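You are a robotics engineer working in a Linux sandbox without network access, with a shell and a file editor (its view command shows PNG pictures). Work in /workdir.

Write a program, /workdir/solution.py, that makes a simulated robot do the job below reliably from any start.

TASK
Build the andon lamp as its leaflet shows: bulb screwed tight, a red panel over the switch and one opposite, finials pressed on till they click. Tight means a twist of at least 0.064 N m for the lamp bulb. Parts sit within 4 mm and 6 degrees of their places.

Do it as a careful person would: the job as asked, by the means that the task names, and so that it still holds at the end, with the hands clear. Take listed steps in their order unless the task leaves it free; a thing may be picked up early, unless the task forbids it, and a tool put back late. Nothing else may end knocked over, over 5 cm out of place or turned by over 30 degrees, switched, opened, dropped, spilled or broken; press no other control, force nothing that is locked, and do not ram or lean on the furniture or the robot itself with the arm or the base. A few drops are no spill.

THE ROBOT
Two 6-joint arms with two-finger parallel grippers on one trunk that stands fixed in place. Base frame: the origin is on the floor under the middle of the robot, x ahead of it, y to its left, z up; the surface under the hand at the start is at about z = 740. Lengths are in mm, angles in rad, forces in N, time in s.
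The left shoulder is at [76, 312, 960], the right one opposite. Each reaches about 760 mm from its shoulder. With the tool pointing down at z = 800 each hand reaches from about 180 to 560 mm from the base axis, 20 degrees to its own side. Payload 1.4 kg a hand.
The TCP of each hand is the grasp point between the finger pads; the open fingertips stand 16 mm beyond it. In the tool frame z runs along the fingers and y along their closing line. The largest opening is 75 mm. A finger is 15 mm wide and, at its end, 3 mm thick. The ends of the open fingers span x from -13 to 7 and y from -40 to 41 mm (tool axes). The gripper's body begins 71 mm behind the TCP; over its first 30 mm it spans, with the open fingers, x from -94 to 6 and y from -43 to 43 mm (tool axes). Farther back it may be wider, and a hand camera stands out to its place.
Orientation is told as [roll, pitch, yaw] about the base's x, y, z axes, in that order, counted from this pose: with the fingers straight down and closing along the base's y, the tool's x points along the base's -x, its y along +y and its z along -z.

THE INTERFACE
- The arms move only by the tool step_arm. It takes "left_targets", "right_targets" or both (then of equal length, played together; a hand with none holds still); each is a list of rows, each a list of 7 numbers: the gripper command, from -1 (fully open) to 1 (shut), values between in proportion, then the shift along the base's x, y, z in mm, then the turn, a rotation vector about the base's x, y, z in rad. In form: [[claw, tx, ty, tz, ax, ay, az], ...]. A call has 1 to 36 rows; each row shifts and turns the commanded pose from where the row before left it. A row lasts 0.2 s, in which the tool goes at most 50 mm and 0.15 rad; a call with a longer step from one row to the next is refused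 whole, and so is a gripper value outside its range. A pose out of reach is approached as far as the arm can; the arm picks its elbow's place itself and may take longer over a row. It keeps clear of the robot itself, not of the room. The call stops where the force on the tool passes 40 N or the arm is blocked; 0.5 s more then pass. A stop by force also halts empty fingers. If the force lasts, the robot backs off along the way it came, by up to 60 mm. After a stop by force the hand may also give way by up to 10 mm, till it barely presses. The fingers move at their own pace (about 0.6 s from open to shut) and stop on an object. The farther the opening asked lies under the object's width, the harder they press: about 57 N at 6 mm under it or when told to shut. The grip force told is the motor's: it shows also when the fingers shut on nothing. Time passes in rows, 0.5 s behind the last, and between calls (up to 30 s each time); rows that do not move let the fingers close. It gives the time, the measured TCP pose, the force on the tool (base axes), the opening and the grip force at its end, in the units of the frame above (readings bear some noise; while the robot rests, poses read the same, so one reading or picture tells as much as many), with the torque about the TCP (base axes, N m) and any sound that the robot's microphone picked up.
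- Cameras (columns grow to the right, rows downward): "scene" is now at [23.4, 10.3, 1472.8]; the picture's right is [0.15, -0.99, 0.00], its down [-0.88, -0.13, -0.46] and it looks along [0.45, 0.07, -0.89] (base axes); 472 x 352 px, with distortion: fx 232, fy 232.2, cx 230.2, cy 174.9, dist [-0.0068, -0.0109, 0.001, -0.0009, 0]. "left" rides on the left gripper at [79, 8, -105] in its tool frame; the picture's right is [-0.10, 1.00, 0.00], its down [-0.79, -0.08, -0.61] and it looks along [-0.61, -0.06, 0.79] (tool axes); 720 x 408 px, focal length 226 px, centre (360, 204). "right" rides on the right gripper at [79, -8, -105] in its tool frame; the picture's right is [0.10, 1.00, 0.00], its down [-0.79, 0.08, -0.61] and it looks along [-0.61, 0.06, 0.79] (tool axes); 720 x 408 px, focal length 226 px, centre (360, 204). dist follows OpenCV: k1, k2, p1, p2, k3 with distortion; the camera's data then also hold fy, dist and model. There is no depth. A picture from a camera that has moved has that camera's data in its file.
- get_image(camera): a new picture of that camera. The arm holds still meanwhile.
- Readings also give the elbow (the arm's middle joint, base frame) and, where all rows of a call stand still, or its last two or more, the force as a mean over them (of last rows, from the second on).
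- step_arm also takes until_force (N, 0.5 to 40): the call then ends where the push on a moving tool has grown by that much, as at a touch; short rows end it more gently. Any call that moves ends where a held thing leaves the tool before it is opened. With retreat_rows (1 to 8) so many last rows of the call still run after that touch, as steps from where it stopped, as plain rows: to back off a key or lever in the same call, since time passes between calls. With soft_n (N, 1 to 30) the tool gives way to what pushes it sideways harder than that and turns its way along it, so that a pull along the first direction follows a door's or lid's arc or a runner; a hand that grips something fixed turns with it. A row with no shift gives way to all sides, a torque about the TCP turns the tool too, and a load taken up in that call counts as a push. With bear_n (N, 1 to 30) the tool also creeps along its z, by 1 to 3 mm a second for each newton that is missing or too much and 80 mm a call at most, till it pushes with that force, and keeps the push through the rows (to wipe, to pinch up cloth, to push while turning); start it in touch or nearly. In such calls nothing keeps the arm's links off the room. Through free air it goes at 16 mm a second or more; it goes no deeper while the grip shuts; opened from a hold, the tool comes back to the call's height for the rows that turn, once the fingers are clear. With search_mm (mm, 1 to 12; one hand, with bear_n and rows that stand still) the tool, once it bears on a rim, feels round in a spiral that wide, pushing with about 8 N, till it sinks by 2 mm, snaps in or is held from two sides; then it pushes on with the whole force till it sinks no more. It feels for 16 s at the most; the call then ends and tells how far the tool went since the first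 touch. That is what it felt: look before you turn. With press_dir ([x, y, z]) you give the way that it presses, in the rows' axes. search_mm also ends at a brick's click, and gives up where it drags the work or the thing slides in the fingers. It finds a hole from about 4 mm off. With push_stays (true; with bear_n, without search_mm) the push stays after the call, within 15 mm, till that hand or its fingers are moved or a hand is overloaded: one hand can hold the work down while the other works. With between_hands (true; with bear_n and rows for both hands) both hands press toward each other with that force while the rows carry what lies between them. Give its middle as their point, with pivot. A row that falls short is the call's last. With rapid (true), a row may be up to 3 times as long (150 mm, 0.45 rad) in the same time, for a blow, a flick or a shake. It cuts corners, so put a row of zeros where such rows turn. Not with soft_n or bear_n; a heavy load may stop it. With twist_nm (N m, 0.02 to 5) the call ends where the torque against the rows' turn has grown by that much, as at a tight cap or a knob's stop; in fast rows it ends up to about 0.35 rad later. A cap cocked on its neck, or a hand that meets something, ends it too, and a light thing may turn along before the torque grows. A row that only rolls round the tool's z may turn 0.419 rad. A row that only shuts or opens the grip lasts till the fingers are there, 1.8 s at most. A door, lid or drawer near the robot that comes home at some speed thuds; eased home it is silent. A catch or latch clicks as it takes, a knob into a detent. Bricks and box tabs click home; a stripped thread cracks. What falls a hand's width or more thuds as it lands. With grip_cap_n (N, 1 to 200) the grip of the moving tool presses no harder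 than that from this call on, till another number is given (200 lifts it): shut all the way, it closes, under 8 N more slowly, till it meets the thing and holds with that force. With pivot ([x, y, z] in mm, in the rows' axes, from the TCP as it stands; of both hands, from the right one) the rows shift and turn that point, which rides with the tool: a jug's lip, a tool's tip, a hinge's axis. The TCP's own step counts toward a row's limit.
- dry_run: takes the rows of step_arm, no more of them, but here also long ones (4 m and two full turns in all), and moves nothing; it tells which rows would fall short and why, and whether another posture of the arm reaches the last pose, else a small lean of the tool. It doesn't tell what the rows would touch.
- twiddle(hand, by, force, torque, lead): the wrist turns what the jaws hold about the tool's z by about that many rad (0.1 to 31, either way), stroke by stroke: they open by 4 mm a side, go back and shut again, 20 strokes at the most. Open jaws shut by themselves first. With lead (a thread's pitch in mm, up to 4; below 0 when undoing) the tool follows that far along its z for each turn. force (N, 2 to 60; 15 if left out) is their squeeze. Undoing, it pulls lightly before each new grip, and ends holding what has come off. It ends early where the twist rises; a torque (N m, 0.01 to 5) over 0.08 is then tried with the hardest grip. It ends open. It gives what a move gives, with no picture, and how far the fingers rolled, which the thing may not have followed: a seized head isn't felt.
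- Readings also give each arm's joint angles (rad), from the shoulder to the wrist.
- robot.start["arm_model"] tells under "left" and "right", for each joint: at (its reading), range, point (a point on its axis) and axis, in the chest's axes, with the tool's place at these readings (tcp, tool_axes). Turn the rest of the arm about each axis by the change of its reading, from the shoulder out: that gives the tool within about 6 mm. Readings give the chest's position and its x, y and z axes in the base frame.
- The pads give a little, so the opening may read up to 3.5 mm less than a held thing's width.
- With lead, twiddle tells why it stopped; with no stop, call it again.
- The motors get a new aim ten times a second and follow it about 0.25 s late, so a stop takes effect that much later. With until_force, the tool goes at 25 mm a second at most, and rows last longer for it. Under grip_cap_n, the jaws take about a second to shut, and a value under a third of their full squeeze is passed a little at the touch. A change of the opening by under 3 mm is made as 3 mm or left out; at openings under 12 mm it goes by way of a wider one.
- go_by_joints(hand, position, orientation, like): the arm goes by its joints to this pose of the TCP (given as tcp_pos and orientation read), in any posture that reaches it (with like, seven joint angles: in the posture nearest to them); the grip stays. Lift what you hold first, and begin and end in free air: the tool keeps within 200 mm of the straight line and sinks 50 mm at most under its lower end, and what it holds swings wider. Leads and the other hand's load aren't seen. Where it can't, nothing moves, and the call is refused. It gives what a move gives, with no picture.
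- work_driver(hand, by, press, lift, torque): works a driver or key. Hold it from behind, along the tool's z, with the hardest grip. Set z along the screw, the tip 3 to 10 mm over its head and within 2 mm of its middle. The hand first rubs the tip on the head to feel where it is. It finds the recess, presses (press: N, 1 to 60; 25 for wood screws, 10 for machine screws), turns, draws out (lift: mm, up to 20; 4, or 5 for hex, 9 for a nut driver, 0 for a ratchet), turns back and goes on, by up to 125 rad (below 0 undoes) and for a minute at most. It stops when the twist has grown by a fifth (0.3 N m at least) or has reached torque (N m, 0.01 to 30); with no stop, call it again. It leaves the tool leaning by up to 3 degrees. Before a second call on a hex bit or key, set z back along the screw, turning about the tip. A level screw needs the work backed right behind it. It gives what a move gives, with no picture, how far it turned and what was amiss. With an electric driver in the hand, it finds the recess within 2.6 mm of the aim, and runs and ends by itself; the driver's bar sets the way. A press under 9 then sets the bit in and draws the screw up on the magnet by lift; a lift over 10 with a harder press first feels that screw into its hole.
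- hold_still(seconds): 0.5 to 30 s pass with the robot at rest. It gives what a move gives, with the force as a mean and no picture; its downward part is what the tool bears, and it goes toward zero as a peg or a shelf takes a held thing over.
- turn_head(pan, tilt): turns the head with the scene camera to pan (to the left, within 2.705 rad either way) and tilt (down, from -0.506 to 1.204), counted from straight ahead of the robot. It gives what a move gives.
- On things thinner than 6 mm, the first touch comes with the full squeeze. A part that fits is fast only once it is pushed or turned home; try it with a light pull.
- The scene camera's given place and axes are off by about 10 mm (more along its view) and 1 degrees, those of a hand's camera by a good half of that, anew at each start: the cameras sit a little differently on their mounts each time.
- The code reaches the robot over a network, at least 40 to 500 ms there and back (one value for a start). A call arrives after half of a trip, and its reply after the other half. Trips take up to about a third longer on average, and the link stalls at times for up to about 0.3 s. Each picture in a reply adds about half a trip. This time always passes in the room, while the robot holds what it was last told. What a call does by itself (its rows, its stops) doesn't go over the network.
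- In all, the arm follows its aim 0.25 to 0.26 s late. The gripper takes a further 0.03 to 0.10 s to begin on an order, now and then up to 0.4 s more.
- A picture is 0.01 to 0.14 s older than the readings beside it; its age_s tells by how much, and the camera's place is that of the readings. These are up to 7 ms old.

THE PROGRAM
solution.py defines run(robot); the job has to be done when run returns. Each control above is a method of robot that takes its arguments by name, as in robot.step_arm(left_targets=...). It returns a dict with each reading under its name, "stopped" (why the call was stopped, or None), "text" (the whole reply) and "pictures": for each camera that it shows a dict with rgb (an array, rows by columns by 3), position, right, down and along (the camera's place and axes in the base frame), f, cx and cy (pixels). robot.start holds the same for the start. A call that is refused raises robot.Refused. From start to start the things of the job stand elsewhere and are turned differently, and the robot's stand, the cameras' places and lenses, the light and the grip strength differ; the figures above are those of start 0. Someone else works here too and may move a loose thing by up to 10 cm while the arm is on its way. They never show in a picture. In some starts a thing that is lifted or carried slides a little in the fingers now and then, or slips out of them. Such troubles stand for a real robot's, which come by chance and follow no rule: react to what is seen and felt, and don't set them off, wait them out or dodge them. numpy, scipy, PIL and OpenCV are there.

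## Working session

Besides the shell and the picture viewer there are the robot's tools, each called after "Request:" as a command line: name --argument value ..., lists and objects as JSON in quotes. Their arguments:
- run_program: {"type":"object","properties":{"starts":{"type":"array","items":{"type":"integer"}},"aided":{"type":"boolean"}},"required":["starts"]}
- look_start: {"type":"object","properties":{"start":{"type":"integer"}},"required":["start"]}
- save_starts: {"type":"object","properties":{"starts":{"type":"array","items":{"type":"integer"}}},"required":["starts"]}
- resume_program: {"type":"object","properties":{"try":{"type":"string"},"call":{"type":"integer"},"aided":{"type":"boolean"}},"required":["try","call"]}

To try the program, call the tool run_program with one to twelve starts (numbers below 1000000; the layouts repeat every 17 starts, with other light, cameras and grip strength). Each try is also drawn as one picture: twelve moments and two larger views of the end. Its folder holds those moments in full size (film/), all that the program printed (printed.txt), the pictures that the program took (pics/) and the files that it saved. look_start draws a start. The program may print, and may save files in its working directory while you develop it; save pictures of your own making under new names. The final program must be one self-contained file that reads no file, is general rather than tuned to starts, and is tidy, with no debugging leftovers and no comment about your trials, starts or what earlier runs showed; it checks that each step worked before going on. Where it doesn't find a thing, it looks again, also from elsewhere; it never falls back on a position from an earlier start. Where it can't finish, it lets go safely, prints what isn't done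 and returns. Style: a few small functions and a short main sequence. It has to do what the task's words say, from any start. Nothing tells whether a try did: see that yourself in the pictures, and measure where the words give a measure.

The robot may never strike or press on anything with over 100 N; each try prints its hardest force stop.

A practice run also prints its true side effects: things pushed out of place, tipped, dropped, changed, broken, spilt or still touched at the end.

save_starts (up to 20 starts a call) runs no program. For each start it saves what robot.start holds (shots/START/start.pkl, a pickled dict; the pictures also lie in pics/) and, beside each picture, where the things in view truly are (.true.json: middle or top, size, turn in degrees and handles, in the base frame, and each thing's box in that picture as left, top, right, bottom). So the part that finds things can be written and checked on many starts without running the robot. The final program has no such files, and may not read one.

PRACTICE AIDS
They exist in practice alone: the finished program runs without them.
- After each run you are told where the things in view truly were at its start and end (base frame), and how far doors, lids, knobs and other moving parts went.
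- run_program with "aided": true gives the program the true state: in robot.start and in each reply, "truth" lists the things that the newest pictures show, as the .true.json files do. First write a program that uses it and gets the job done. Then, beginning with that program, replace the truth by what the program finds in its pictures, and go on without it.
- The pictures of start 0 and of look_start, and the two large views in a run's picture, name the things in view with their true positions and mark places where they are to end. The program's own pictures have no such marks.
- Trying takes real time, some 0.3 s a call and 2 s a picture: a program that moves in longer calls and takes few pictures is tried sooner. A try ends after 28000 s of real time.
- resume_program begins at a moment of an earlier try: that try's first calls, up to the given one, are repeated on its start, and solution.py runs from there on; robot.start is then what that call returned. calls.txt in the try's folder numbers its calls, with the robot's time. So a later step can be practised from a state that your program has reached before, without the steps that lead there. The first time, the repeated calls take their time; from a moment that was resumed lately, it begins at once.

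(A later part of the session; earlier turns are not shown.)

```bash
cd /workdir; cat src/a_geometry.py src/b_parts.py src/d_kinematics.py src/e_arm.py
```

```text
"""Builds the andon lamp with two soft, uncalibrated arms.

Everything is measured by fitting solid models to the edges in the pictures.
Poses are 4x4 matrices in mm.  The world frame stands on the board under the
middle of the lamp base, with z up and the switch on the -x side.
"""
import functools
import itertools

import cv2
import numpy as np
from scipy.linalg import block_diag
from scipy.sparse.csgraph import dijkstra
from scipy.spatial import ConvexHull
from scipy.spatial.transform import Rotation

# ---------------------------------------------------------------- poses

inv = np.linalg.inv
norm = np.linalg.norm
X, Y, Z = np.eye(3)
RANDOM = np.random.default_rng(0)


def pose(shift=(0, 0, 0), turn=(0, 0, 0)):
    """The pose with this origin and this rotation vector."""
    T = np.eye(4)
    T[:3, :3] = cv2.Rodrigues(np.array(turn, float))[0]
    T[:3, 3] = shift
    return T


def twist(T):
    """Shift and rotation vector of a pose, as six numbers."""
    return np.r_[T[:3, 3], Rotation.from_matrix(T[:3, :3]).as_rotvec()]


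def nudged(T, step):
    """T shifted and turned about its own origin, along the outer axes."""
    out = pose(turn=step[3:]) @ T
    out[:3, 3] = T[:3, 3] + step[:3]
    return out


def gap(A, B):
    """The step that nudges A onto B."""
    return np.r_[B[:3, 3] - A[:3, 3], twist(B @ inv(A))[3:]]


def slid(distance, way):
    """Shifts along a direction, for any array of distances."""
    T = np.tile(np.eye(4), np.shape(distance) + (1, 1))
    T[..., :3, 3] = np.multiply.outer(distance, way)
    return T


def raised(T, height):
    return slid(height, Z) @ T


def frame(x, y, z, origin):
    T = np.eye(4)
    T[:3] = np.column_stack([x, y, z, origin])
    return T


def apply(T, points):
    return points @ T[:3, :3].T + T[:3, 3]


def slopes(function, size):
    """Derivatives of a pose-valued function of some numbers about zero, one column each."""
    centre = function(np.zeros(size))
    return np.array([gap(centre, function(1e-4 * e)) for e in np.eye(size)]).T / 1e-4


def unit(v):
    return v / np.maximum(norm(v, axis=-1, keepdims=True), 1e-9)


# ---------------------------------------------------------------- solids

COLOURS = dict(
    room=(170, 140, 110), table=(220, 188, 133), felt=(178, 173, 158), dark=(175, 118, 88),
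    light=(243, 228, 186), hole=(35, 25, 20), green=(119, 217, 136), white=(240, 237, 232),
    glass=(240, 235, 222), steel=(180, 165, 150), brass=(170, 122, 40), red=(235, 108, 70),
    cream=(240, 218, 180), yellow=(204, 164, 68), black=(60, 55, 55), post=(130, 82, 62), groove=(65, 40, 30))
MATERIAL = {name: i for i, name in enumerate(COLOURS)}
LOG_COLOUR = np.log(np.array(list(COLOURS.values())) + 25.0)
MAX_FACES = 18


def box(material, x, y, z):
    """A block; each span is (from, to), or a width that is centred on zero."""
    spans = [(-s / 2, s / 2) if np.isscalar(s) else s for s in (x, y, z)]
    return [(material, np.array(list(itertools.product(*spans)), float))]


def lathe(material, profile, at=(0, 0)):
    """A round body along z from a profile of (diameter, height) pairs."""
    a = np.arange(16) * np.pi / 8
    rings = [np.c_[at[0] + 0.505 * d * np.cos(a), at[1] + 0.505 * d * np.sin(a), np.full(16, z)]
             for d, z in profile]
    return [(material, np.r_[low, high]) for low, high in zip(rings, rings[1:])]


def placed(solids, T):
    return [(material, apply(T, points)) for material, points in solids]


def faces_and_edges(points):
    """Planes of a convex hull, and its edges with the normals on their two sides."""
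    hull = ConvexHull(points)
    _, first, face = np.unique(hull.equations.round(4) + 0.0, axis=0,
                               return_index=True, return_inverse=True)
    planes, face, edges = hull.equations[first], face.ravel(), []
    for i, k in itertools.product(range(len(face)), range(3)):
        j = hull.neighbors[i, k]
        if face[i] < face[j]:
            a, b = points[np.delete(hull.simplices[i], k)]
            stops = np.linspace(a, b, int(norm(b - a) // 50) + 2)
            edges += [[*ends, *planes[[face[i], face[j]], :3]] for ends in zip(stops, stops[1:])]
    return planes, edges


class Shape:
    """A rigid body made of convex solids."""

    def __init__(self, solids):
        self.solids = solids
        hulls = [faces_and_edges(points) for _, points in solids]
        self.planes = np.array([np.resize(planes, (MAX_FACES, 4)) for planes, _ in hulls])
        self.edges = np.array([edge for _, edges in hulls for edge in edges])
        self.material = np.array([MATERIAL[material] for material, _ in solids])
        self.corners = np.array([box(None, *zip(p.min(0), p.max(0)))[0][1] for _, p in solids])
        self.points = np.concatenate([points for _, points in solids])

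    def planes_at(self, T):
        return self.planes @ inv(T)


# ---------------------------------------------------------------- the kit and the gripper

CORNERS = list(itertools.product((1, -1), repeat=2))
BASE_TOP, RECESS_FLOOR, POCKET_FLOOR, TABLE_TOP = 35.3, 29.7, 13.2, -11.0
FELT = (-206.0, 124.8), (-445.5, 445.5)
STANDS = [(75, -170 - 60 * k) for k in range(4)]
RACKS = [(-157 + 70 * k, 170) for k in range(4)]
RING = (-19.6, -350.2)


def rim(material, outer, inner, z):
    """A square frame round a rectangular hole."""
    solids = []
    for s in (1, -1):
        solids += box(material, sorted((s * inner[0] / 2, s * outer / 2)), outer, z)
        solids += box(material, inner[0], sorted((s * inner[1] / 2, s * outer / 2)), z)
    return solids


def base_solids():
    solids = rim("dark", 142.5, (57, 57), (0, BASE_TOP)) + rim("post", 57, (30.6, 46.4), (0, RECESS_FLOOR))
    solids += box("post", 30.6, 46.4, (0, POCKET_FLOOR)) + box("yellow", (-71.8, -71.25), 44, (7, 26))
    for a, b in CORNERS:
        solids += placed(box("hole", 11.9, 11.9, (-1, 0.02)), pose([55 * a, 55 * b, BASE_TOP]))
    return solids


def stand_solids():
    solids = []
    for stand in STANDS:
        solids += placed(box("light", 21.2, 21.2, (0, 18.6)), pose([*stand, 0]))
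    for (x, y), (a, b) in itertools.product(RACKS, CORNERS):
        solids += placed(box("light", 5.0, 11.6, (0, 19.3)), pose([x + 4.6 * a, y + 38 * b, 0]))
    return solids + lathe("light", [(30.4, 0), (30.4, 14)], RING) + lathe("post", [(17, 13), (17, 14.02)], RING)


def post_solids():
    solids = box("post", 11, 11, (-88, -67.6)) + box("groove", 9.6, 9.6, (-67.6, 56.5))
    for a, b in CORNERS:
        solids += placed(box("post", 6.7, 6.7, (-67.6, 56.5)), pose([5.9 * a, 5.9 * b, 0]))
    return solids + lathe("light", [(7, 56.5), (7, 88)])


def rail_solids(material, low):
    holes = [lathe("hole", [(8.1, low - 0.02), (8.1, low + 11.02)], (x, 0))[0] for x in (55, -55)]
    return box(material, 156, 18.2, (low, low + 11)) + holes


def finger_solids(side, carriage):
    """A finger with its pad in the plane y = 0, on the side of y with the given sign."""
    bend = [(5.4, 0, -10), (5.4, 7.7, -10), (-28.5, 7.7, -10), (-28.5, 0.7, -10)]
    tip = [(5.7, 0, 16), (5.7, 2.7, 16), (-6.4, 2.7, 16), (-6.4, 0, 16)]
    root = [(9, 4, -62.1), (9, 22.7, -62.1), (-60, 23.2, -62.1), (-78.2, 4.8, -62.1), (5.5, 23.3, -46.9)]
    solids = [("black", np.array(bend + tip, float)), ("black", np.array(bend + root, float))]
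    if carriage:
        solids += box("black", (-62.4, 5.6), (4, 23.8), (-66.7, -62.1))
        solids += box("black", (-12, 5.6), (-34.8, 4), (-66.7, -62.1))
        solids += box("black", (-12, 3.6), (-34.8, -5), (-74, -66.7))
    return placed(solids, np.diag([1, side, 1, 1]))


def palm_solids(side):
    outline = [(-8, -38.1), (-8, 42.7), (-46, -38.2), (-46, 38), (-80, -36), (-80, 36)]
    plate = np.array([(x, y, z) for x, y in outline for z in (-84, -78.5)])
    solids = box("black", (-22, -1.7), (-37, 43.6), (-78.5, -70.8)) + [("black", plate)]
    return placed(solids, np.diag([1, side, 1, 1]))


MOTOR = Shape(lathe("black", [(62, -190), (62, -85)], (-44, 0)))
HEEL = Shape(box("black", (-104, -70), 86, (-101, -71)))
BRACKET = Shape(box("black", (-15, 70), 40, (-140, -105)) + box("black", (62, 104), 56, (-138, -93)))
SHAPES = {
    "table": Shape(box("table", (-300, 400), 1500, (-60, TABLE_TOP))),
    "board": Shape(box("felt", *FELT, (-1, 0)) + box("light", (-209.4, 128.2), 897.8, (TABLE_TOP, -2))),
    "stands": Shape(stand_solids()),
    "base": Shape(base_solids()),
    "bin": Shape(box("yellow", (154, 390), (-581, -274), (TABLE_TOP, 70))),
    "leaflet": Shape(placed(box("white", 2, 422.5, (0, 304.5)), pose(turn=0.51 * Y))),
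    "battery": Shape(box("green", 45.2, 29.6, 16.2)),
    "holder": Shape(box("white", 55.6, 55.6, (-15.0, -7.2)) + lathe("white", [(26, -7.2), (26, 14.8)])
                    + lathe("post", [(17.2, 14), (17.2, 14.82)])),
    "bulb": Shape(lathe("steel", [(10.4, -32), (14.4, -28), (14.4, -13.5)])
                  + lathe("glass", [(13.8, -13.5), (32, 0.6), (32, 19.8), (16, 31.6)])),
    "post": Shape(post_solids()),
    "red panel": Shape(box("light", 99, 4, 124) + box("red", 83, 4.04, 108)),
    "cream panel": Shape(box("light", 99, 4, 124) + box("cream", 83, 4.04, 108)),
    "plain rail": Shape(rail_solids("dark", -5.5)),
    "lipped rail": Shape(rail_solids("light", 0) + box("light", 89, 18.2, (-11, 0))),
    "finial": Shape(lathe("brass", [(15.6, -9.1), (15.6, 2), (14, 4.8), (9.6, 7.7), (1, 9.2)])
                    + lathe("hole", [(7.6, -9.12), (7.6, -8)])),
}


# ---------------------------------------------------------------- kinematics

LOWEST = np.array([-2.583, -1.536, 0.035, -1.536, 0.035, -2.059])
HIGHEST = np.array([3.019, 2.059, 3.054, 1.536, 3.107, 2.059])
UPPER_ARM, FOREARM, FOREARM_BEND, WRIST = 264.0, 252.24, 0.2402, 74.0
TOOL_DOWN = np.diag([-1.0, 1, -1, 1])
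FLANGE = TOOL_DOWN @ pose([44, 0, 166.3])


def spin(axis, angle):
    """Turns about a coordinate axis, for any array of angles."""
    i, j = (axis + 1) % 3, (axis + 2) % 3
    T = np.tile(np.eye(4), np.shape(angle) + (1, 1))
    T[..., i, i] = T[..., j, j] = np.cos(angle)
    T[..., j, i], T[..., i, j] = np.sin(angle), -np.sin(angle)
    return T


def links(side, q):
    """Poses of forearm, wrist and tool in the robot's frame, for joint angles q[..., 6]."""
    q = np.moveaxis(q, -1, 0)
    shoulder = pose([60, 300 * side, 960]) @ spin(2, -side * q[0]) @ pose(20 * X) @ spin(1, q[1])
    forearm = shoulder @ pose(UPPER_ARM * Z) @ spin(1, q[2] - np.pi / 2)
    wrist = forearm @ pose([245, 0, 60]) @ spin(1, q[3] - np.pi / 2) @ pose(-WRIST * Z)
    return forearm, wrist, wrist @ spin(0, side * (q[4] - np.pi / 2)) @ spin(2, side * q[5]) @ FLANGE


def joint_angles(side, T):
    """Joint angles for tool poses T[..., 4, 4]; out of reach, the arm comes out stretched."""
    wrist = T @ inv(FLANGE)
    x, y, z = np.moveaxis(wrist[..., :3, 3] - [60, 300 * side, 960], -1, 0)
    heading = np.arctan2(y, x)
    R = spin(2, -heading) @ wrist
    pitch, roll = np.arctan2(R[..., 0, 2], R[..., 2, 2]), np.arctan2(R[..., 1, 0], R[..., 1, 1])
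    lean = -np.arcsin(np.clip(R[..., 1, 2], -1, 1))
    out, up = np.hypot(x, y) - 20 + WRIST * np.sin(pitch), z + WRIST * np.cos(pitch)
    span = np.hypot(out, up)
    bend = np.arccos(np.clip((span ** 2 - UPPER_ARM ** 2 - FOREARM ** 2) / (2 * UPPER_ARM * FOREARM), -1, 1))
    shoulder = np.arctan2(out, up) - np.arctan2(FOREARM * np.sin(bend), UPPER_ARM + FOREARM * np.cos(bend))
    elbow = bend + FOREARM_BEND
    return np.stack([-side * heading, shoulder, elbow, pitch - shoulder - elbow + np.pi,
                     side * lean + np.pi / 2, side * roll], -1)


def reach_left(q):
    """How far joint angles lie inside their limits, and from the stretched elbow, in rad."""
    return np.minimum(np.minimum(q - LOWEST, HIGHEST - q).min(-1), 0.5 * (q[..., 2] - FOREARM_BEND - 0.15))


# ---------------------------------------------------------------- one arm

OPEN = 75.0
SHAKE = np.outer([20, -17, 14, -11, 8, -5, 2, 0], [0.6, 1.7, -1.2, 1.2, 1, 0.9]) / 1000
# Errors of an arm: its stand, joint zeros, sag per joint, tool offset, and play in the joints.
STAND, ZERO, SAG, TIP, PLAY = (slice(6 * i, 6 * i + 6) for i in range(5))
ERROR_SPREAD = np.r_[15, 15, 10, np.array([10, 10, 12, 5, 4, 3, 50, 45, 50, 1, 4, 4, 7, 4, 1]) / 1000,
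                     0.6, 0.6, 0.6, np.array([3, 3, 3, 2.6, 1.1, 1, 1.5, 2, 1.6]) / 1000]
STIFFNESS = np.array([80, 80, 80, 10, 10, 10]) * 1000.0
USUAL_SAG, BACKLASH = np.array([[0, 8, 4, 10, 0, 0], [0, 0, 0, 1.8, 2.6, 0.8]]) / 1000


class Setback(Exception):
    """A step did not work out, and may be tried again."""


def gravity_loads(side, q):
    """Roughly how hard gravity turns each joint, on a scale of one."""
    def height(angles):
        return apply_each(links(side, angles)[2], np.array([-40.0, 0, -110]))[..., 2]

    sinking = (height(q)[..., None] - height(q[..., None, :] + 1e-4 * np.eye(6))) / 1e-4
    return sinking / [400, 400, 250, 130, 60, 20]


def apply_each(T, points):
    return (T[..., :3, :3] @ points[..., None])[..., 0] + T[..., :3, 3]


def foot_of(part, T):
    return apply(T, part.shape.points[:, 2].min() * Z)


def claw_for(width):
    return float(np.clip(1 - 2 * width / OPEN, -1, 1))


def paces(rows):
    """Shares of the way after each row of a move that starts and ends gently."""
    count = int(rows) + 3 if rows > 0.5 else 1
    pace = np.minimum(np.arange(1, count + 1), np.arange(count, 0, -1)).clip(0, 3)
    return np.cumsum(pace) / pace.sum()


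class Arm:
    """Moves one arm, and keeps an estimate of how its true pose differs from its readings."""

    def __init__(self, robot, name):
        self.robot, self.name, self.side = robot, name, 1 if name == "left" else -1
        self.stand = np.eye(4)
        self.errors, self.cover = np.zeros(30), np.diag(ERROR_SPREAD ** 2)
        right, along = (unit(np.array([a, b * self.side, c])) * s for a, b, c, s in
                        ((-0.098, 0.995, 0, self.side), (-0.609, -0.06, 0.791, 1)))
        self.mount = frame(right, np.cross(along, right), along, [79, 8 * self.side, -104.5])
        self.fingers = [Shape(finger_solids(s, s == self.side)) for s in (1, -1)]
        self.palm = Shape(palm_solids(self.side))
        self.held, self.claw, self.heard = None, -1.0, ""
        self.refused, self.balked = [], []
        self.read(robot.start)
        self.aim = self.seen_at = self.q

    def read(self, reply):
        tool = pose(reply[self.name + "_tcp_pos"],
                    Rotation.from_euler("xyz", reply[self.name + "_orientation"]).as_rotvec())
        self.q = joint_angles(self.side, tool @ TOOL_DOWN)
        self.width, self.reply = reply[self.name + "_grip_width"], reply
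        self.heard += reply.get("heard", "")
        self.force, self.torque = (np.array(reply[self.name + key]) for key in ("_ft_force", "_torque"))

    def slack(self, q, errors):
        load = gravity_loads(self.side, q)
        return errors[ZERO] + errors[PLAY] + (USUAL_SAG + errors[SAG]) * load + BACKLASH * np.tanh(8 * load)

    def frames(self, q, errors=None):
        """True poses of forearm, wrist and tool in the world, at readings q."""
        e = self.errors if errors is None else errors
        forearm, wrist, tool = links(self.side, q + self.slack(q, e))
        return pose(*e[STAND].reshape(2, 3)) @ self.stand @ np.stack(
            [forearm, wrist, tool @ pose(*e[TIP].reshape(2, 3))], -3)

    @property
    def tool(self):
        return self.frames(self.q)[2]

    def angles(self, T):
        """Readings that put the tool at the poses T, and how far inside the reach they are."""
        stand, tip = (pose(*self.errors[part].reshape(2, 3)) for part in (STAND, TIP))
        true = joint_angles(self.side, inv(stand @ self.stand) @ T @ inv(tip))
        q = true - self.slack(true - self.slack(true, self.errors), self.errors)
        missed = norm(self.frames(q)[..., 2, :3, 3] - T[..., :3, 3], axis=-1)
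        return q, np.where(missed < 0.3, reach_left(q), -1)

    def rough_reach(self, T):
        q = joint_angles(self.side, inv(self.stand) @ T)
        return np.where(q[..., 2] > FOREARM_BEND + 1e-3, reach_left(q), -1)

    def doubt(self):
        """Covariance of the tool's pose, and the gain that turns a correction of it into errors."""
        kept = np.ones(30)
        kept[PLAY] = np.exp(-abs(self.q - self.seen_at).max() / 0.4 - 0.02)
        self.errors, self.seen_at = self.errors * kept, self.q
        self.cover = self.cover * np.outer(kept, kept) + np.diag((1 - kept ** 2) * ERROR_SPREAD ** 2)
        H = slopes(lambda step: self.frames(self.q, self.errors + step)[2], 30)
        spread = H @ self.cover @ H.T
        return spread, self.cover @ H.T @ inv(spread)

    def learn(self, correction, narrowing, gain):
        self.errors = self.errors + gain @ correction
        self.cover = self.cover - gain @ narrowing @ gain.T

    def hand(self, width=None):
        """The gripper's bodies in the tool's frame."""
        half = (self.width if width is None else width) / 2
        return [(self.fingers[0], pose(half * Y)), (self.fingers[1], pose(-half * Y)),
                (self.palm, np.eye(4)), (MOTOR, np.eye(4))]

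    def lost_hold(self):
        return self.held is not None and self.width < max(self.grip - 9, min(self.grip / 2, 9))

    def picture(self):
        return View(self.robot.get_image(camera=self.name)["pictures"][self.name])

    def steps(self, path):
        tools = links(self.side, np.array(path))[2]
        return np.array([gap(a, b) for a, b in zip(tools, tools[1:])])

    def play(self, path, **options):
        """Sends joint angles as rows."""
        stops = [self.aim, *np.clip(path, LOWEST, HIGHEST)]
        steps = self.steps(stops)
        counts = np.maximum(norm(steps[:, :3], axis=1) / 48, norm(steps[:, 3:], axis=1) / 0.14).astype(int) + 1
        path = [q for a, b, n in zip(stops, stops[1:], counts) for q in np.linspace(a, b, n + 1)[1:]]
        for first in range(0, len(path), 36):
            part = np.array(path[first:first + 36])
            rows = [[self.claw, *map(float, step)] for step in self.steps(np.r_[[self.aim], part])]
            self.read(self.robot.step_arm(**{self.name + "_targets": rows}, **options))
            self.aim = part[-1]
            short = "out of reach" in self.reply["text"]
            if "robot's body" in self.reply["text"] or "leant on" in self.reply["text"]:
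                self.refused.append(path[-1])
            if self.reply["stopped"] or short or self.lost_hold() or abs(self.q - self.aim)[:3].max() > 0.3:
                self.aim = self.q
                raise Setback(f"the {self.name} arm was stopped: {self.reply['stopped'] or 'it fell short'}")

    def eased(self, start, end, speed):
        """Joint angles for each row of a smooth move at about this many mm a second."""
        steps = self.steps(np.linspace(start, end, 11))
        rows = 10 * max(norm(steps[:, :3], axis=1).max() / min(0.2 * speed, 45),
                        norm(steps[:, 3:], axis=1).max() / min(0.001 * speed, 0.135))
        return list(start + np.outer(paces(rows), end - start))

    def move(self, stops, shake=True):
        """Moves through joint angles in free air; a fading shake at the end frees the joints of their friction."""
        path = [q for a, b in zip([self.aim] + list(stops), stops) for q in self.eased(a, b, 200)]
        self.play(path + list(path[-1] + SHAKE) * shake)
        if shake:
            self.aim = self.q

    def reachable(self, T, margin=-0.04):
        """Readings for the poses T; to spare the wrist, the tool leans about its point or the foot of what it holds."""
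        q, reach = self.angles(T)
        point = pose(foot_of(self.held, self.held.pose)) if self.held else np.eye(4)
        for _ in range(3):
            excess = (q[..., 3:4] - HIGHEST[3] + 0.025).clip(0, 0.1)
            if excess.any():
                T, axes = T @ point, self.frames(q)[..., 1, :3, 1]
                T[..., :3, :3] = Rotation.from_rotvec(-0.6 * excess * axes).as_matrix() @ T[..., :3, :3]
                T = T @ inv(point)
                q, reach = self.angles(T)
        if np.min(reach) < margin:
            raise Setback(f"out of the {self.name} arm's reach")
        return q

    def glide(self, T, shake=False, speed=80):
        """Moves the tool's aim straight to a pose."""
        start = self.frames(self.aim)[2]
        step = gap(start, T)
        shares = paces(5 * norm(step * [1, 1, 1, 150, 150, 150]) / speed)
        path = list(self.reachable(np.array([nudged(start, share * step) for share in shares])))
        self.play(path + list(path[-1] + SHAKE) if shake else path)

    def settle(self, T, tolerance=1.0, tries=2):
        """Brings the tool straight to a pose in free air, as exactly as it can."""
        for _ in range(tries):
            self.glide(T, shake=True)
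            self.aim, miss = self.q, gap(self.tool, T)
            if norm(miss[:3] * [1, 1, 0.5]) < tolerance:
                break

    def softness(self, q, point):
        """How far each joint gives at readings q[n], for each newton with which a point of the tool pushes."""
        moved = apply_each(self.frames(q[:, None] + 1e-4 * np.eye(7, 6, -1))[:, :, 2], point)
        return (moved[:, 1:] - moved[:, :1]) / 1e-4 / STIFFNESS[:, None]

    def strength(self, q):
        """How hard the fingertips can press down at readings q[n], before the aim leads too far for the robot."""
        pushes = np.arange(2, 46, 2)
        aims = q - np.multiply.outer(pushes, self.softness(q, 13 * Z)[..., 2])
        tool, led = links(self.side, q)[2], links(self.side, aims)[2]
        near = (norm((led - tool)[..., :3, 3], axis=-1) < 138) & ((led * tool)[..., :3, :3].sum((-1, -2)) > 1 + 2 * np.cos(0.46))
        return 2 * np.cumprod(near & (reach_left(aims) > -0.01), axis=0).sum(0)

    def feel(self, T, point, steps, **options):
        """Works the tool through small steps about the pose T, with the joints trembling against their friction.

        Each step tells its number of rows, and the shift, the turn about the point and the push at the point
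        that are reached by then.  The aim leads the soft joints by as much as they give under that push.
        """
        ends = np.cumsum([step[0] for step in steps])
        rows = np.arange(1, ends[-1] + 1)
        values = np.array([np.interp(rows, ends, column) for column in np.array([np.r_[s[1:]] for s in steps]).T]).T
        q = self.reachable(np.array([pose(point + v[:3], v[3:6]) @ pose(-point) @ T for v in values]), -0.12)
        give = np.einsum("njk,nk->nj", self.softness(q, apply(inv(T), point)), values[:, 6:])
        tremble = np.outer((-1) ** rows * np.minimum(1, (ends[-1] - rows) / 4), 0.7 * SHAKE[0])
        self.play(q + give + tremble, **options)

    def set_fingers(self, width, **options):
        self.claw = claw_for(width)
        self.play([self.aim], **options)
```

```bash
cd /workdir; cat src/f_room.py src/g_bench.py src/k_seats.py
```

```text
# ---------------------------------------------------------------- keeping clear

ROOMY = 32.0
LEVER = np.array([400, 400, 300, 200, 200, 100])
TRUNK = Shape(box("black", (-200, 147), 832, (600, 852)) + box("black", (-60, 75), 110, (852, 1600))
              + [block for y, half in itertools.product((300, -300), ((45, 28), (28, 45)))
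                 for block in placed(box("black", 2 * half[0], 2 * half[1], (852, 975)), pose([60, y, 0]))])
OPEN_HAND = Shape(placed(finger_solids(1, False), pose(37.5 * Y)) + placed(finger_solids(-1, False), pose(-37.5 * Y)))
LIMBS = [Shape(box("white", (0, 245), 80, (-35, 100))),
         Shape(box("black", (-35, 40), 70, (-32, 40)) + box("black", (-35, 40), 90, (40, 108))
               + box("black", (40, 95), 62, (-31, 45)))]


@functools.cache
def skin(shape, spacing):
    """Points spread over the faces of a body."""
    points = []
    for _, corners in shape.solids:
        for triangle in corners[ConvexHull(corners).simplices]:
            n = int(norm(triangle - np.roll(triangle, 1, 0), axis=1).max() / spacing * 2) + 1
            points.append([(i, j, n - i - j) for i in range(n + 1) for j in range(n + 1 - i)] @ triangle / n)
    points = np.concatenate(points)
    outermost = points[np.argsort(-norm(points - points.mean(0), axis=1))]
    return outermost[np.unique(outermost // spacing, axis=0, return_index=True)[1]]


@functools.cache
def patches(shape, spacing):
    """The skin of a body in bunches of 16 neighbouring points."""
    bunches, ready = [skin(shape, spacing)], []
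    while bunches:
        p = bunches.pop()
        if len(p) <= 16:
            ready.append(np.resize(p, (16, 3)))
        else:
            bunches += np.array_split(p[np.argsort(p[:, np.ptp(p, axis=0).argmax()])], 2)
    return np.array(ready)


class Obstacles:
    """Bodies in the world, each of their solids taken as a block."""

    def __init__(self, bodies, roomy=16.0):
        self.roomy = roomy
        self.into = np.array([pose(-c.mean(0)) @ inv(T) for shape, T in bodies for c in shape.corners])
        self.half = np.concatenate([np.ptp(shape.corners, axis=1) / 2 for shape, _ in bodies])

    @staticmethod
    def distance(local, half):
        out = abs(local) - half
        return norm(np.maximum(out, 0), axis=-1) + np.minimum(out.max(-1), 0)

    def gaps(self, points):
        """Distance from each point to the nearest block."""
        return functools.reduce(np.minimum, (self.distance(apply(T, points), half)
                                             for T, half in zip(self.into, self.half)))

    def clearance(self, shape, poses, spacing, berth=0.0):
        """Free room round a body at each of its poses, less the berth it needs, as far as it matters."""
        points = patches(shape, spacing)
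        centres = points.mean(1)
        radii, middle = norm(points - centres[:, None], axis=2).max(1), centres.mean(0)
        local = self.into @ poses[:, None]
        bound = norm(points - middle, axis=2).max() + berth + self.roomy
        which, block = np.nonzero(self.distance(apply_each(local, middle), self.half) < bound)
        local, half = local[which, block, :3].transpose(0, 2, 1), self.half[block, None]
        pair, patch = np.nonzero(self.distance(centres @ local[:, :3] + local[:, 3:], half) < radii + berth + self.roomy)
        near = self.distance(points[patch] @ local[pair, :3] + local[pair, 3:], half[pair]).min(1)
        room = np.full(len(poses), self.roomy)
        np.minimum.at(room, which[pair], near - berth)
        return room


def arm_clearance(arm, q, obstacles, width, load=None):
    """Free room round the arm at joint angles q[n]; load is (shape, pose in the tool's frame)."""
    forearm, wrist, tool = np.moveaxis(arm.frames(q), 1, 0)
    parts = [(finger, tool @ slid(s * width / 2, Y), 4, 0) for finger, s in zip(arm.fingers, (1, -1))]
    parts += [(arm.palm, tool, 8, 2), (HEEL, tool, 10, 0), (MOTOR, tool, 10, 3), (BRACKET, tool, 8, 3)]
    parts += [(load[0], tool @ load[1], 6, 0)] if load else []
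    limbs = [(shape, T, 16, 6) for shape, T in zip(LIMBS, (forearm, wrist))]
    trunk, told = Obstacles([(TRUNK, np.eye(4))]), links(arm.side, q)[2]
    own = [(OPEN_HAND, told, 12, 28), (MOTOR, told, 16, 12), (BRACKET, told, 16, 0)]
    own += [(load[0], told @ load[1], 12, 10)] if load else []
    refused = [norm((q - bad) * LEVER, axis=1) / 4 - 10 for bad in arm.refused]
    return np.min([obstacles.clearance(*part) for part in parts + limbs]
                  + [2 * trunk.clearance(*part) for part in own] + refused, axis=0)


def way_up(arm, q, clearance):
    """Joint angles that lead from q up and out into the open, step by step."""
    way = [q]
    for stride in (15, 20, 25, 30, 40, 50, 60, 70):
        steps = way[-1] + stride * unit(RANDOM.normal([0, -0.7, -0.3, 0, 0, 0], 1, (50, 6))) / LEVER
        room = clearance(np.r_[steps, (steps + way[-1]) / 2]).reshape(2, -1)
        downward, height = arm.frames(steps)[:, 2, 2, 2:].T
        worth = room.min(0) + room[0] + height.clip(None, 430) - 80 * downward + 1000 * reach_left(steps).clip(None, 0.04)
        way.append(steps[worth.argmax()])
    return way[1:]


def shortest_way(nodes, free):
    """The shortest chain of free steps from the first node to the second, or None."""
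    cost, known = norm((nodes[:, None] - nodes) * LEVER, axis=2) + 60, set()
    for _ in range(150):
        _, following = dijkstra(cost, indices=1, return_predecessors=True)
        way = [0]
        while way[-1] not in (1, -9999):
            way.append(following[way[-1]])
        if way[-1] != 1:
            break
        for a, b in sorted(zip(way, way[1:]), key=lambda pair: cost[pair]):
            if (a, b) not in known and not free(nodes[a], nodes[b]):
                cost[[a, b]] *= 1.03
                cost[a, b] = cost[b, a] = np.inf
                break
            known.add((a, b))
        else:
            return list(nodes[way[1:]])
    return None


def route(arm, goal, clearance):
    """Joint angles to pass on a free way to the goal: the farther from its ends, the more room it keeps."""
    ends = nodes = np.array([arm.aim, goal])
    allowed = np.minimum(0.8 * clearance(ends), clearance(ends)) - 1
    for growth, most, extra in ((0.25, 30, None), (0.25, 30, 0), (0.15, 24, 20), (0.08, 16, 30), (0.04, 10, 60)):
        def blocked(q):
            need = allowed + growth * norm((q[:, None] - ends) * LEVER, axis=2)
            return clearance(q) < need.min(1).clip(None, most)

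        if extra is not None:
            ups = np.array([way_up(arm, end, clearance) for end in ends])
            between = ups[0, -1] + RANDOM.uniform(0, 1, (extra, 1)) * (ups[1, -1] - ups[0, -1])
            nodes = np.r_[ups.reshape(-1, 6), between + RANDOM.normal(0, 0.2, (extra, 6))]
            nodes = np.r_[ends, nodes[(reach_left(nodes) > 0.02) & ~blocked(nodes)]]
        way = shortest_way(nodes, lambda a, b: not blocked(np.linspace(a, b, int(norm((b - a) * LEVER) / 16) + 3)).any())
        if way:
            print("  tight route", most) if most < 24 else None  #dbg
            return way
    raise Setback("no free way for the arm")


# ---------------------------------------------------------------- the bench and what is on it

PARKED = np.array([-0.72, -0.05, 1.55, 1.4, 1.57, -0.3])
LIFT = 30.0
SEEN_TWICE = np.array([1.0, 1.0, 0.8, 0.02, 0.02, 0.02])
IN_RACK = np.array([0.8, 1.5, 0.3, 0.004, 0.02, 0.01])
NUDGED = np.array([2.0, 2.0, 0.015])
STANDING = np.array([0.5, 0.5, 0.3, 0.004, 0.004, 0.02])


class Thing:
    """Something on the bench, with the covariance of its pose.  While it is held, its pose is in the tool's frame.

    A part that lies loose has a rest, which is its way of lying; lift is the height at which it comes free.
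    """

    def __init__(self, kind, T, spread=SEEN_TWICE, landmark=False):
        self.kind, self.shape, self.pose = kind, SHAPES[kind], T
        self.cover, self.landmark, self.seated = np.diag(np.square(spread)), landmark, False
        self.rest, self.lift, self.doubted, self.unseen, self.balks = None, LIFT, False, 0, 0


def kit():
    """The things whose places on the board are given."""
    things = [Thing("table", np.eye(4)), Thing("bin", np.eye(4))]
    things += [Thing(kind, np.eye(4), landmark=True) for kind in ("board", "stands", "base")]
    things += [Thing("post", pose([*stand, 88]), STANDING, True) for stand in STANDS]
    return things + [Thing(kind, pose([*rack, 62], np.pi / 2 * Z), IN_RACK)
                     for kind, rack in zip(2 * ["red panel", "cream panel"], RACKS)]


class Bench:
    """The robot's picture of the bench, kept up to date with its cameras."""

    def __init__(self, robot):
        self.robot, self.things = robot, kit()
        self.arms = [Arm(robot, "left"), Arm(robot, "right")]
        self.head_error, self.astray = np.eye(4), []
        self.base = next(thing for thing in self.things if thing.kind == "base")
        self.base.seated, self.lamp_cover = True, np.diag(NUDGED ** 2) / 25
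        self.seats = lamp_seats(self.base)

    def other(self, arm):
        return self.arms[arm is self.arms[0]]

    def held(self):
        return self.arms[0].held or self.arms[1].held

    def next_seat(self, kind):
        return next(seat for seat in self.seats if seat.kind == kind and not seat.part)

    def lose(self, part, place):
        """Forgets a part that is not where it was, and notes where to look for it."""
        self.things = [thing for thing in self.things if thing is not part]
        self.astray.append((part.kind, place))
        for seat in self.seats:
            seat.part = None if seat.part is part else seat.part

    def loose(self):
        return [t for t in self.things if t.rest is not None and t not in (arm.held for arm in self.arms)]

    def bodies(self, without=()):
        """Shapes and poses of the things that no hand holds."""
        left_out = [*without, *(arm.held for arm in self.arms)]
        return [(thing.shape, thing.pose) for thing in self.things if thing not in left_out]

    def arm_bodies(self, arm):
        forearm, wrist, tool = arm.frames(arm.q)
        hand = arm.hand() + [(BRACKET, np.eye(4))]
        return [(shape, tool @ T) for shape, T in hand] + list(zip(LIMBS, (forearm, wrist)))

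    def obstacles(self, without=(), more=()):
        """What stands on the table and the board."""
        floor = [t for t in self.things if t.kind in ("table", "board")]
        return Obstacles(self.bodies([*without, *floor]) + list(more))

    def travel(self, arm, goal, shake=True):
        """Takes an arm to joint angles on a free way, once the other arm is parked."""
        other = self.other(arm)
        if abs(other.q - PARKED).max() > 0.1 and goal is not PARKED:
            self.travel(other, PARKED, shake=False)
        obstacles, load = Obstacles(self.bodies() + self.arm_bodies(other), ROOMY), arm.held and (arm.held.shape, arm.held.pose)
        width = max(arm.width, OPEN * (1 - arm.claw) / 2)
        arm.move(route(arm, goal, lambda q: arm_clearance(arm, q, obstacles, width, load)), shake)

    def match(self, arm, view, spread, free, marks):
        """Fits the tool's pose, the lamp's slide and the poses of the free things to a hand camera's picture."""
        tool, eye = arm.tool, inv(arm.mount)

        def model(x):
            world = eye @ inv(nudged(tool, x[:6]))
            lamp = world @ self.lamp_slide(x[6:9])
            poses = [nudged(t.pose, step) for t, step in zip(free, x[9:].reshape(-1, 6))] + [t.pose for t in marks]
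            return [[(t.shape, (lamp if t.seated else world) @ T) for t, T in zip([*free, *marks], poses)]]

        rest = self.bodies([*free, *marks]) + self.arm_bodies(self.other(arm))
        hand = arm.hand() + ([(arm.held.shape, arm.held.pose)] if arm.held else [])
        others = [(shape, eye @ inv(tool) @ T) for shape, T in rest] + [(shape, eye @ T) for shape, T in hand]
        prior = block_diag(spread, self.lamp_cover, *(t.cover + 1e-8 * np.eye(6) for t in free))
        faith = [1] * len(free) + [1 if t.landmark else 0.01 for t in marks]
        lost, fits = np.trace(spread[3:, 3:]) > 0.02 ** 2, []
        for attempt in range(10 if lost else 1):
            fit = Fit([view], model, [others], prior, faith=faith)
            fit.y[:6] = RANDOM.normal(0, 1, 6) * (attempt > 0)
            fit.share, fit.length = fit.align().support()
            fit.quality = fit.share @ (fit.length * faith) / (fit.length @ faith + 50)
            fit.good, fit.lost = bool(fit.quality > (0.55 if lost else 0.28)), lost
            fits.append(fit)
            if fit.quality > 0.65:
                break
        return max(fits, key=lambda fit: fit.quality)

    def look(self, arm, free=(), view=None):
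        """Takes a picture, and corrects the poses of the arm, the lamp and the free things by it."""
        fresh, view = not view, view or arm.picture()
        spread, gain = arm.doubt()
        marks = [t for t in self.things if t.kind not in ("table", "bin") and t not in [*free, self.held()]]
        view.pose = arm.tool @ arm.mount
        view.others = view.sees([body for a in self.arms for body in self.arm_bodies(a)])
        fit = self.match(arm, view, spread, free, marks)
        lamp = fit.length * [t.seated for t in [*free, *marks]]
        lamp_share = fit.share @ lamp / lamp.sum() if lamp.sum() > 400 else 1
        view.placed, view.lamp_amiss = fit.good, lamp_share < 0.15
        view.quality, view.lamp = fit.quality, (round(fit.share @ lamp / (lamp.sum() + 1), 2), round(lamp.sum()))  #dbg
        if fresh and lamp_share < 0.27 and not fit.lost and self.find_lamp(view):
            return self.look(arm, free, view)
        for k, thing in enumerate(free):
            thing.pose = nudged(thing.pose, fit.x[6 * k + 9:6 * k + 15])
            thing.share, thing.length = fit.share[k], fit.length[k]
        if view.placed:
            arm.learn(fit.x[:6], spread - fit.covariance[:6, :6], gain)
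            self.move_lamp(self.lamp_slide(fit.x[6:9]))
            self.lamp_cover = fit.covariance[6:9, 6:9] + np.diag(NUDGED ** 2) / 400
        view.pose = arm.tool @ arm.mount
        return view

    def find_lamp(self, view):
        """Searches a picture for a lamp that was pushed aside; tells whether it was found."""
        seated = [thing for thing in self.things if thing.seated]
        others = view.sees(self.bodies(seated)) + view.others

        def model(x):
            return [view.sees([(t.shape, self.lamp_slide(x) @ t.pose) for t in seated])]

        for attempt in range(24):
            fit = Fit([view], model, [others], [55, 55, 0.2])
            fit.y = RANDOM.normal(0, min(attempt / 8, 1), 3)
            share, length = fit.search((8, 5, 3, 2, 1.2), 300, 0.4).refine().support()
            if share @ length > 0.5 * length.sum() + 60:
                print("  LAMP FOUND", fit.x * [1, 1, 1000], attempt, round(share @ length / length.sum(), 2))  #dbg
                self.move_lamp(self.lamp_slide(fit.x))
                self.lamp_cover = np.diag(NUDGED ** 2)
                return True
        print("  lamp not found", view.lamp)  #dbg
        return False

    def lamp_slide(self, step):
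        """The motion of the lamp when it slides and turns on the board."""
        return self.base.pose @ pose([*step[:2], 0], step[2] * Z) @ inv(self.base.pose)

    def move_lamp(self, motion):
        for thing in self.things:
            if thing.seated:
                thing.pose = motion @ thing.pose

    def head_view(self):
        view = View(self.robot.get_image(camera="scene")["pictures"]["scene"])
        view.pose = self.head_error @ self.arms[0].stand @ view.told
        view.others = view.sees([body for arm in self.arms for body in self.arm_bodies(arm)])
        return view

    def find_board(self, view):
        """Sets the world frame from a picture of the head camera."""
        bodies = [(t.shape, t.pose) for t in self.things if t.kind != "table"]
        for _ in range(12):
            guess = pose([RANDOM.normal(465, 25), RANDOM.uniform(-100, 200), 751])
            view.pose = inv(guess) @ view.told

            def model(x):
                return [[(shape, inv(view.pose) @ pose(x[:3], x[3:]) @ T) for shape, T in bodies]]

            fit = Fit([view], model, [[(SHAPES["table"], inv(view.pose))]], [45, 70, 12, 0.015, 0.015, 0.04])
            share, _ = fit.search((8, 5, 3, 2, 1.2), 1200).refine().support()
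            if share[3] > 0.5 and share.mean() > 0.4:
                world = guess @ pose(fit.x[:3], fit.x[3:])
                scale = (view.told[2, 3] - 751) / (view.told[2, 3] - world[2, 3])
                upright = pose(view.told[:3, 3] + scale * (world - view.told)[:3, 3], twist(world)[5] * Z)
                self.head_error = inv(world) @ upright
                for arm in self.arms:
                    arm.stand = inv(upright)
                view.pose = inv(world) @ view.told
                return True
        return False

    def find_leaflet(self, view):
        others = [(shape, inv(view.pose) @ T) for shape, T in self.bodies()]
        best = 0, pose([150, 40, TABLE_TOP])
        for y in (-60, 10, 80, 150):
            def at(x):
                return pose([200 + x[0], y + x[1], TABLE_TOP], x[2] * Z)

            fit = Fit([view], lambda x: [[(SHAPES["leaflet"], inv(view.pose) @ at(x))]], [others], [30, 40, 0.08])
            share = fit.search((6, 3, 1.5)).refine().support()[0][0]
            if share > max(best[0], 0.4):
                best = share, at(fit.x)
        self.things.append(Thing("leaflet", best[1]))


def calibrate_mount(arm, views, widths):
    """Finds where the camera sits on the hand from the gripper's outline in its own pictures."""
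    def model(x):
        return [[(shape, inv(nudged(arm.mount, x)) @ T) for shape, T in arm.hand(w)[:3]] for w in widths]

    others = [[(MOTOR, inv(arm.mount))]] * len(views)
    fits = [Fit(views, model, others, [5, 5, 5, 0.008, 0.008, 0.008]).search((8, 5, 3, 2)).refine((4, 3, 2, 1.5))
            for _ in range(3)]
    best = max(fits, key=lambda fit: fit.support()[0].mean())
    arm.mount = nudged(arm.mount, best.x)


# ---------------------------------------------------------------- the lamp as the leaflet shows it

POST_FOOT, POST_TOP = BASE_TOP - 19.6, BASE_TOP + 125.2


class Seat:
    """Where a part belongs on the base.

    The part begins to go in at the height entry above that place, and is let go at one of the drops.
    A part with no lead-in goes in corner first: slopes tell how it leans for that, along x and y.
    """

    def __init__(self, base, kind, place, entry, across=False, drops=(0,), posts=(), slopes=(0, 0)):
        self.base, self.kind, self.entry, self.drops, self.posts = base, kind, entry, drops, posts
        self.local, self.slopes = pose(place, across * np.pi / 2 * Z), np.array([*slopes, 0])
        self.part, self.fast = None, kind not in ("bulb", "finial")

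    @property
    def pose(self):
        """The seat follows the base, and the posts that it rests on."""
        T = self.base.pose @ self.local
        if not self.posts or not all(seat.part for seat in self.posts):
            return T
        tops = np.array([apply(seat.part.pose, 70 * Z) for seat in self.posts])
        ought = np.array([apply(seat.pose, 70 * Z) for seat in self.posts])
        span, usual = tops[-1] - tops[0], ought[-1] - ought[0]
        return nudged(T, np.r_[(tops - ought).mean(0)[:2], 0, 0, 0, np.cross(usual, span)[2] / 110 ** 2])

    def aside(self):
        """A panel waits a little inward of its seat, clear of the pins."""
        return -14 * unit((self.pose - self.base.pose)[:3, 3] * [1, 1, 0]) * ("panel" in self.kind)

    def best_move(self, bench, part, options):
        return cheapest(best_move(bench, part, options, alike(self.kind, raised(self.pose, drop)),
                                  self.entry + HOVER - drop, 3 * rank) for rank, drop in enumerate(self.drops))


def lamp_seats(base):
    """All seats in the order of the leaflet."""
    seat = functools.partial(Seat, base)
    posts = {(a, b): seat("post", (55 * a, 55 * b, POST_FOOT + 88), 19.6, slopes=(0.07, 0.07)) for a, b in CORNERS}
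    seats = [seat("battery", (0, 0, POCKET_FLOOR + 8.1), 16.5, True, (7, 10), slopes=(0.045, 0.03)),
             seat("holder", (0, 0, RECESS_FLOOR + 15.5), 5.6, slopes=(0.028, 0.028)),
             seat("bulb", (0, 0, RECESS_FLOOR + 31 + 18), 13.3, slopes=(0.1, 0.1)), *posts.values()]

    def sides(kind, height, entry, across, drop):
        way = np.array([across, not across])
        return [seat(kind, (*(55 * s * way), height), entry, across, (0, drop),
                     [posts[(s, t) if across else (t, s)] for t in (1, -1)], 0.07 * ~way * ("panel" in kind))
                for s in (1, -1)]

    seats += sides("red panel", BASE_TOP + 62.5, 124.5, True, 20) + sides("cream panel", BASE_TOP + 62.5, 124.5, False, 20)
    seats += sides("plain rail", POST_TOP + 5.5, 31.5, False, 18) + sides("lipped rail", POST_TOP + 11, 20.5, True, 13)
    return seats + [seat("finial", (55 * a, 55 * b, POST_TOP + 23 + 9.1), 8.5, posts=[post])
                    for (a, b), post in posts.items()]
```

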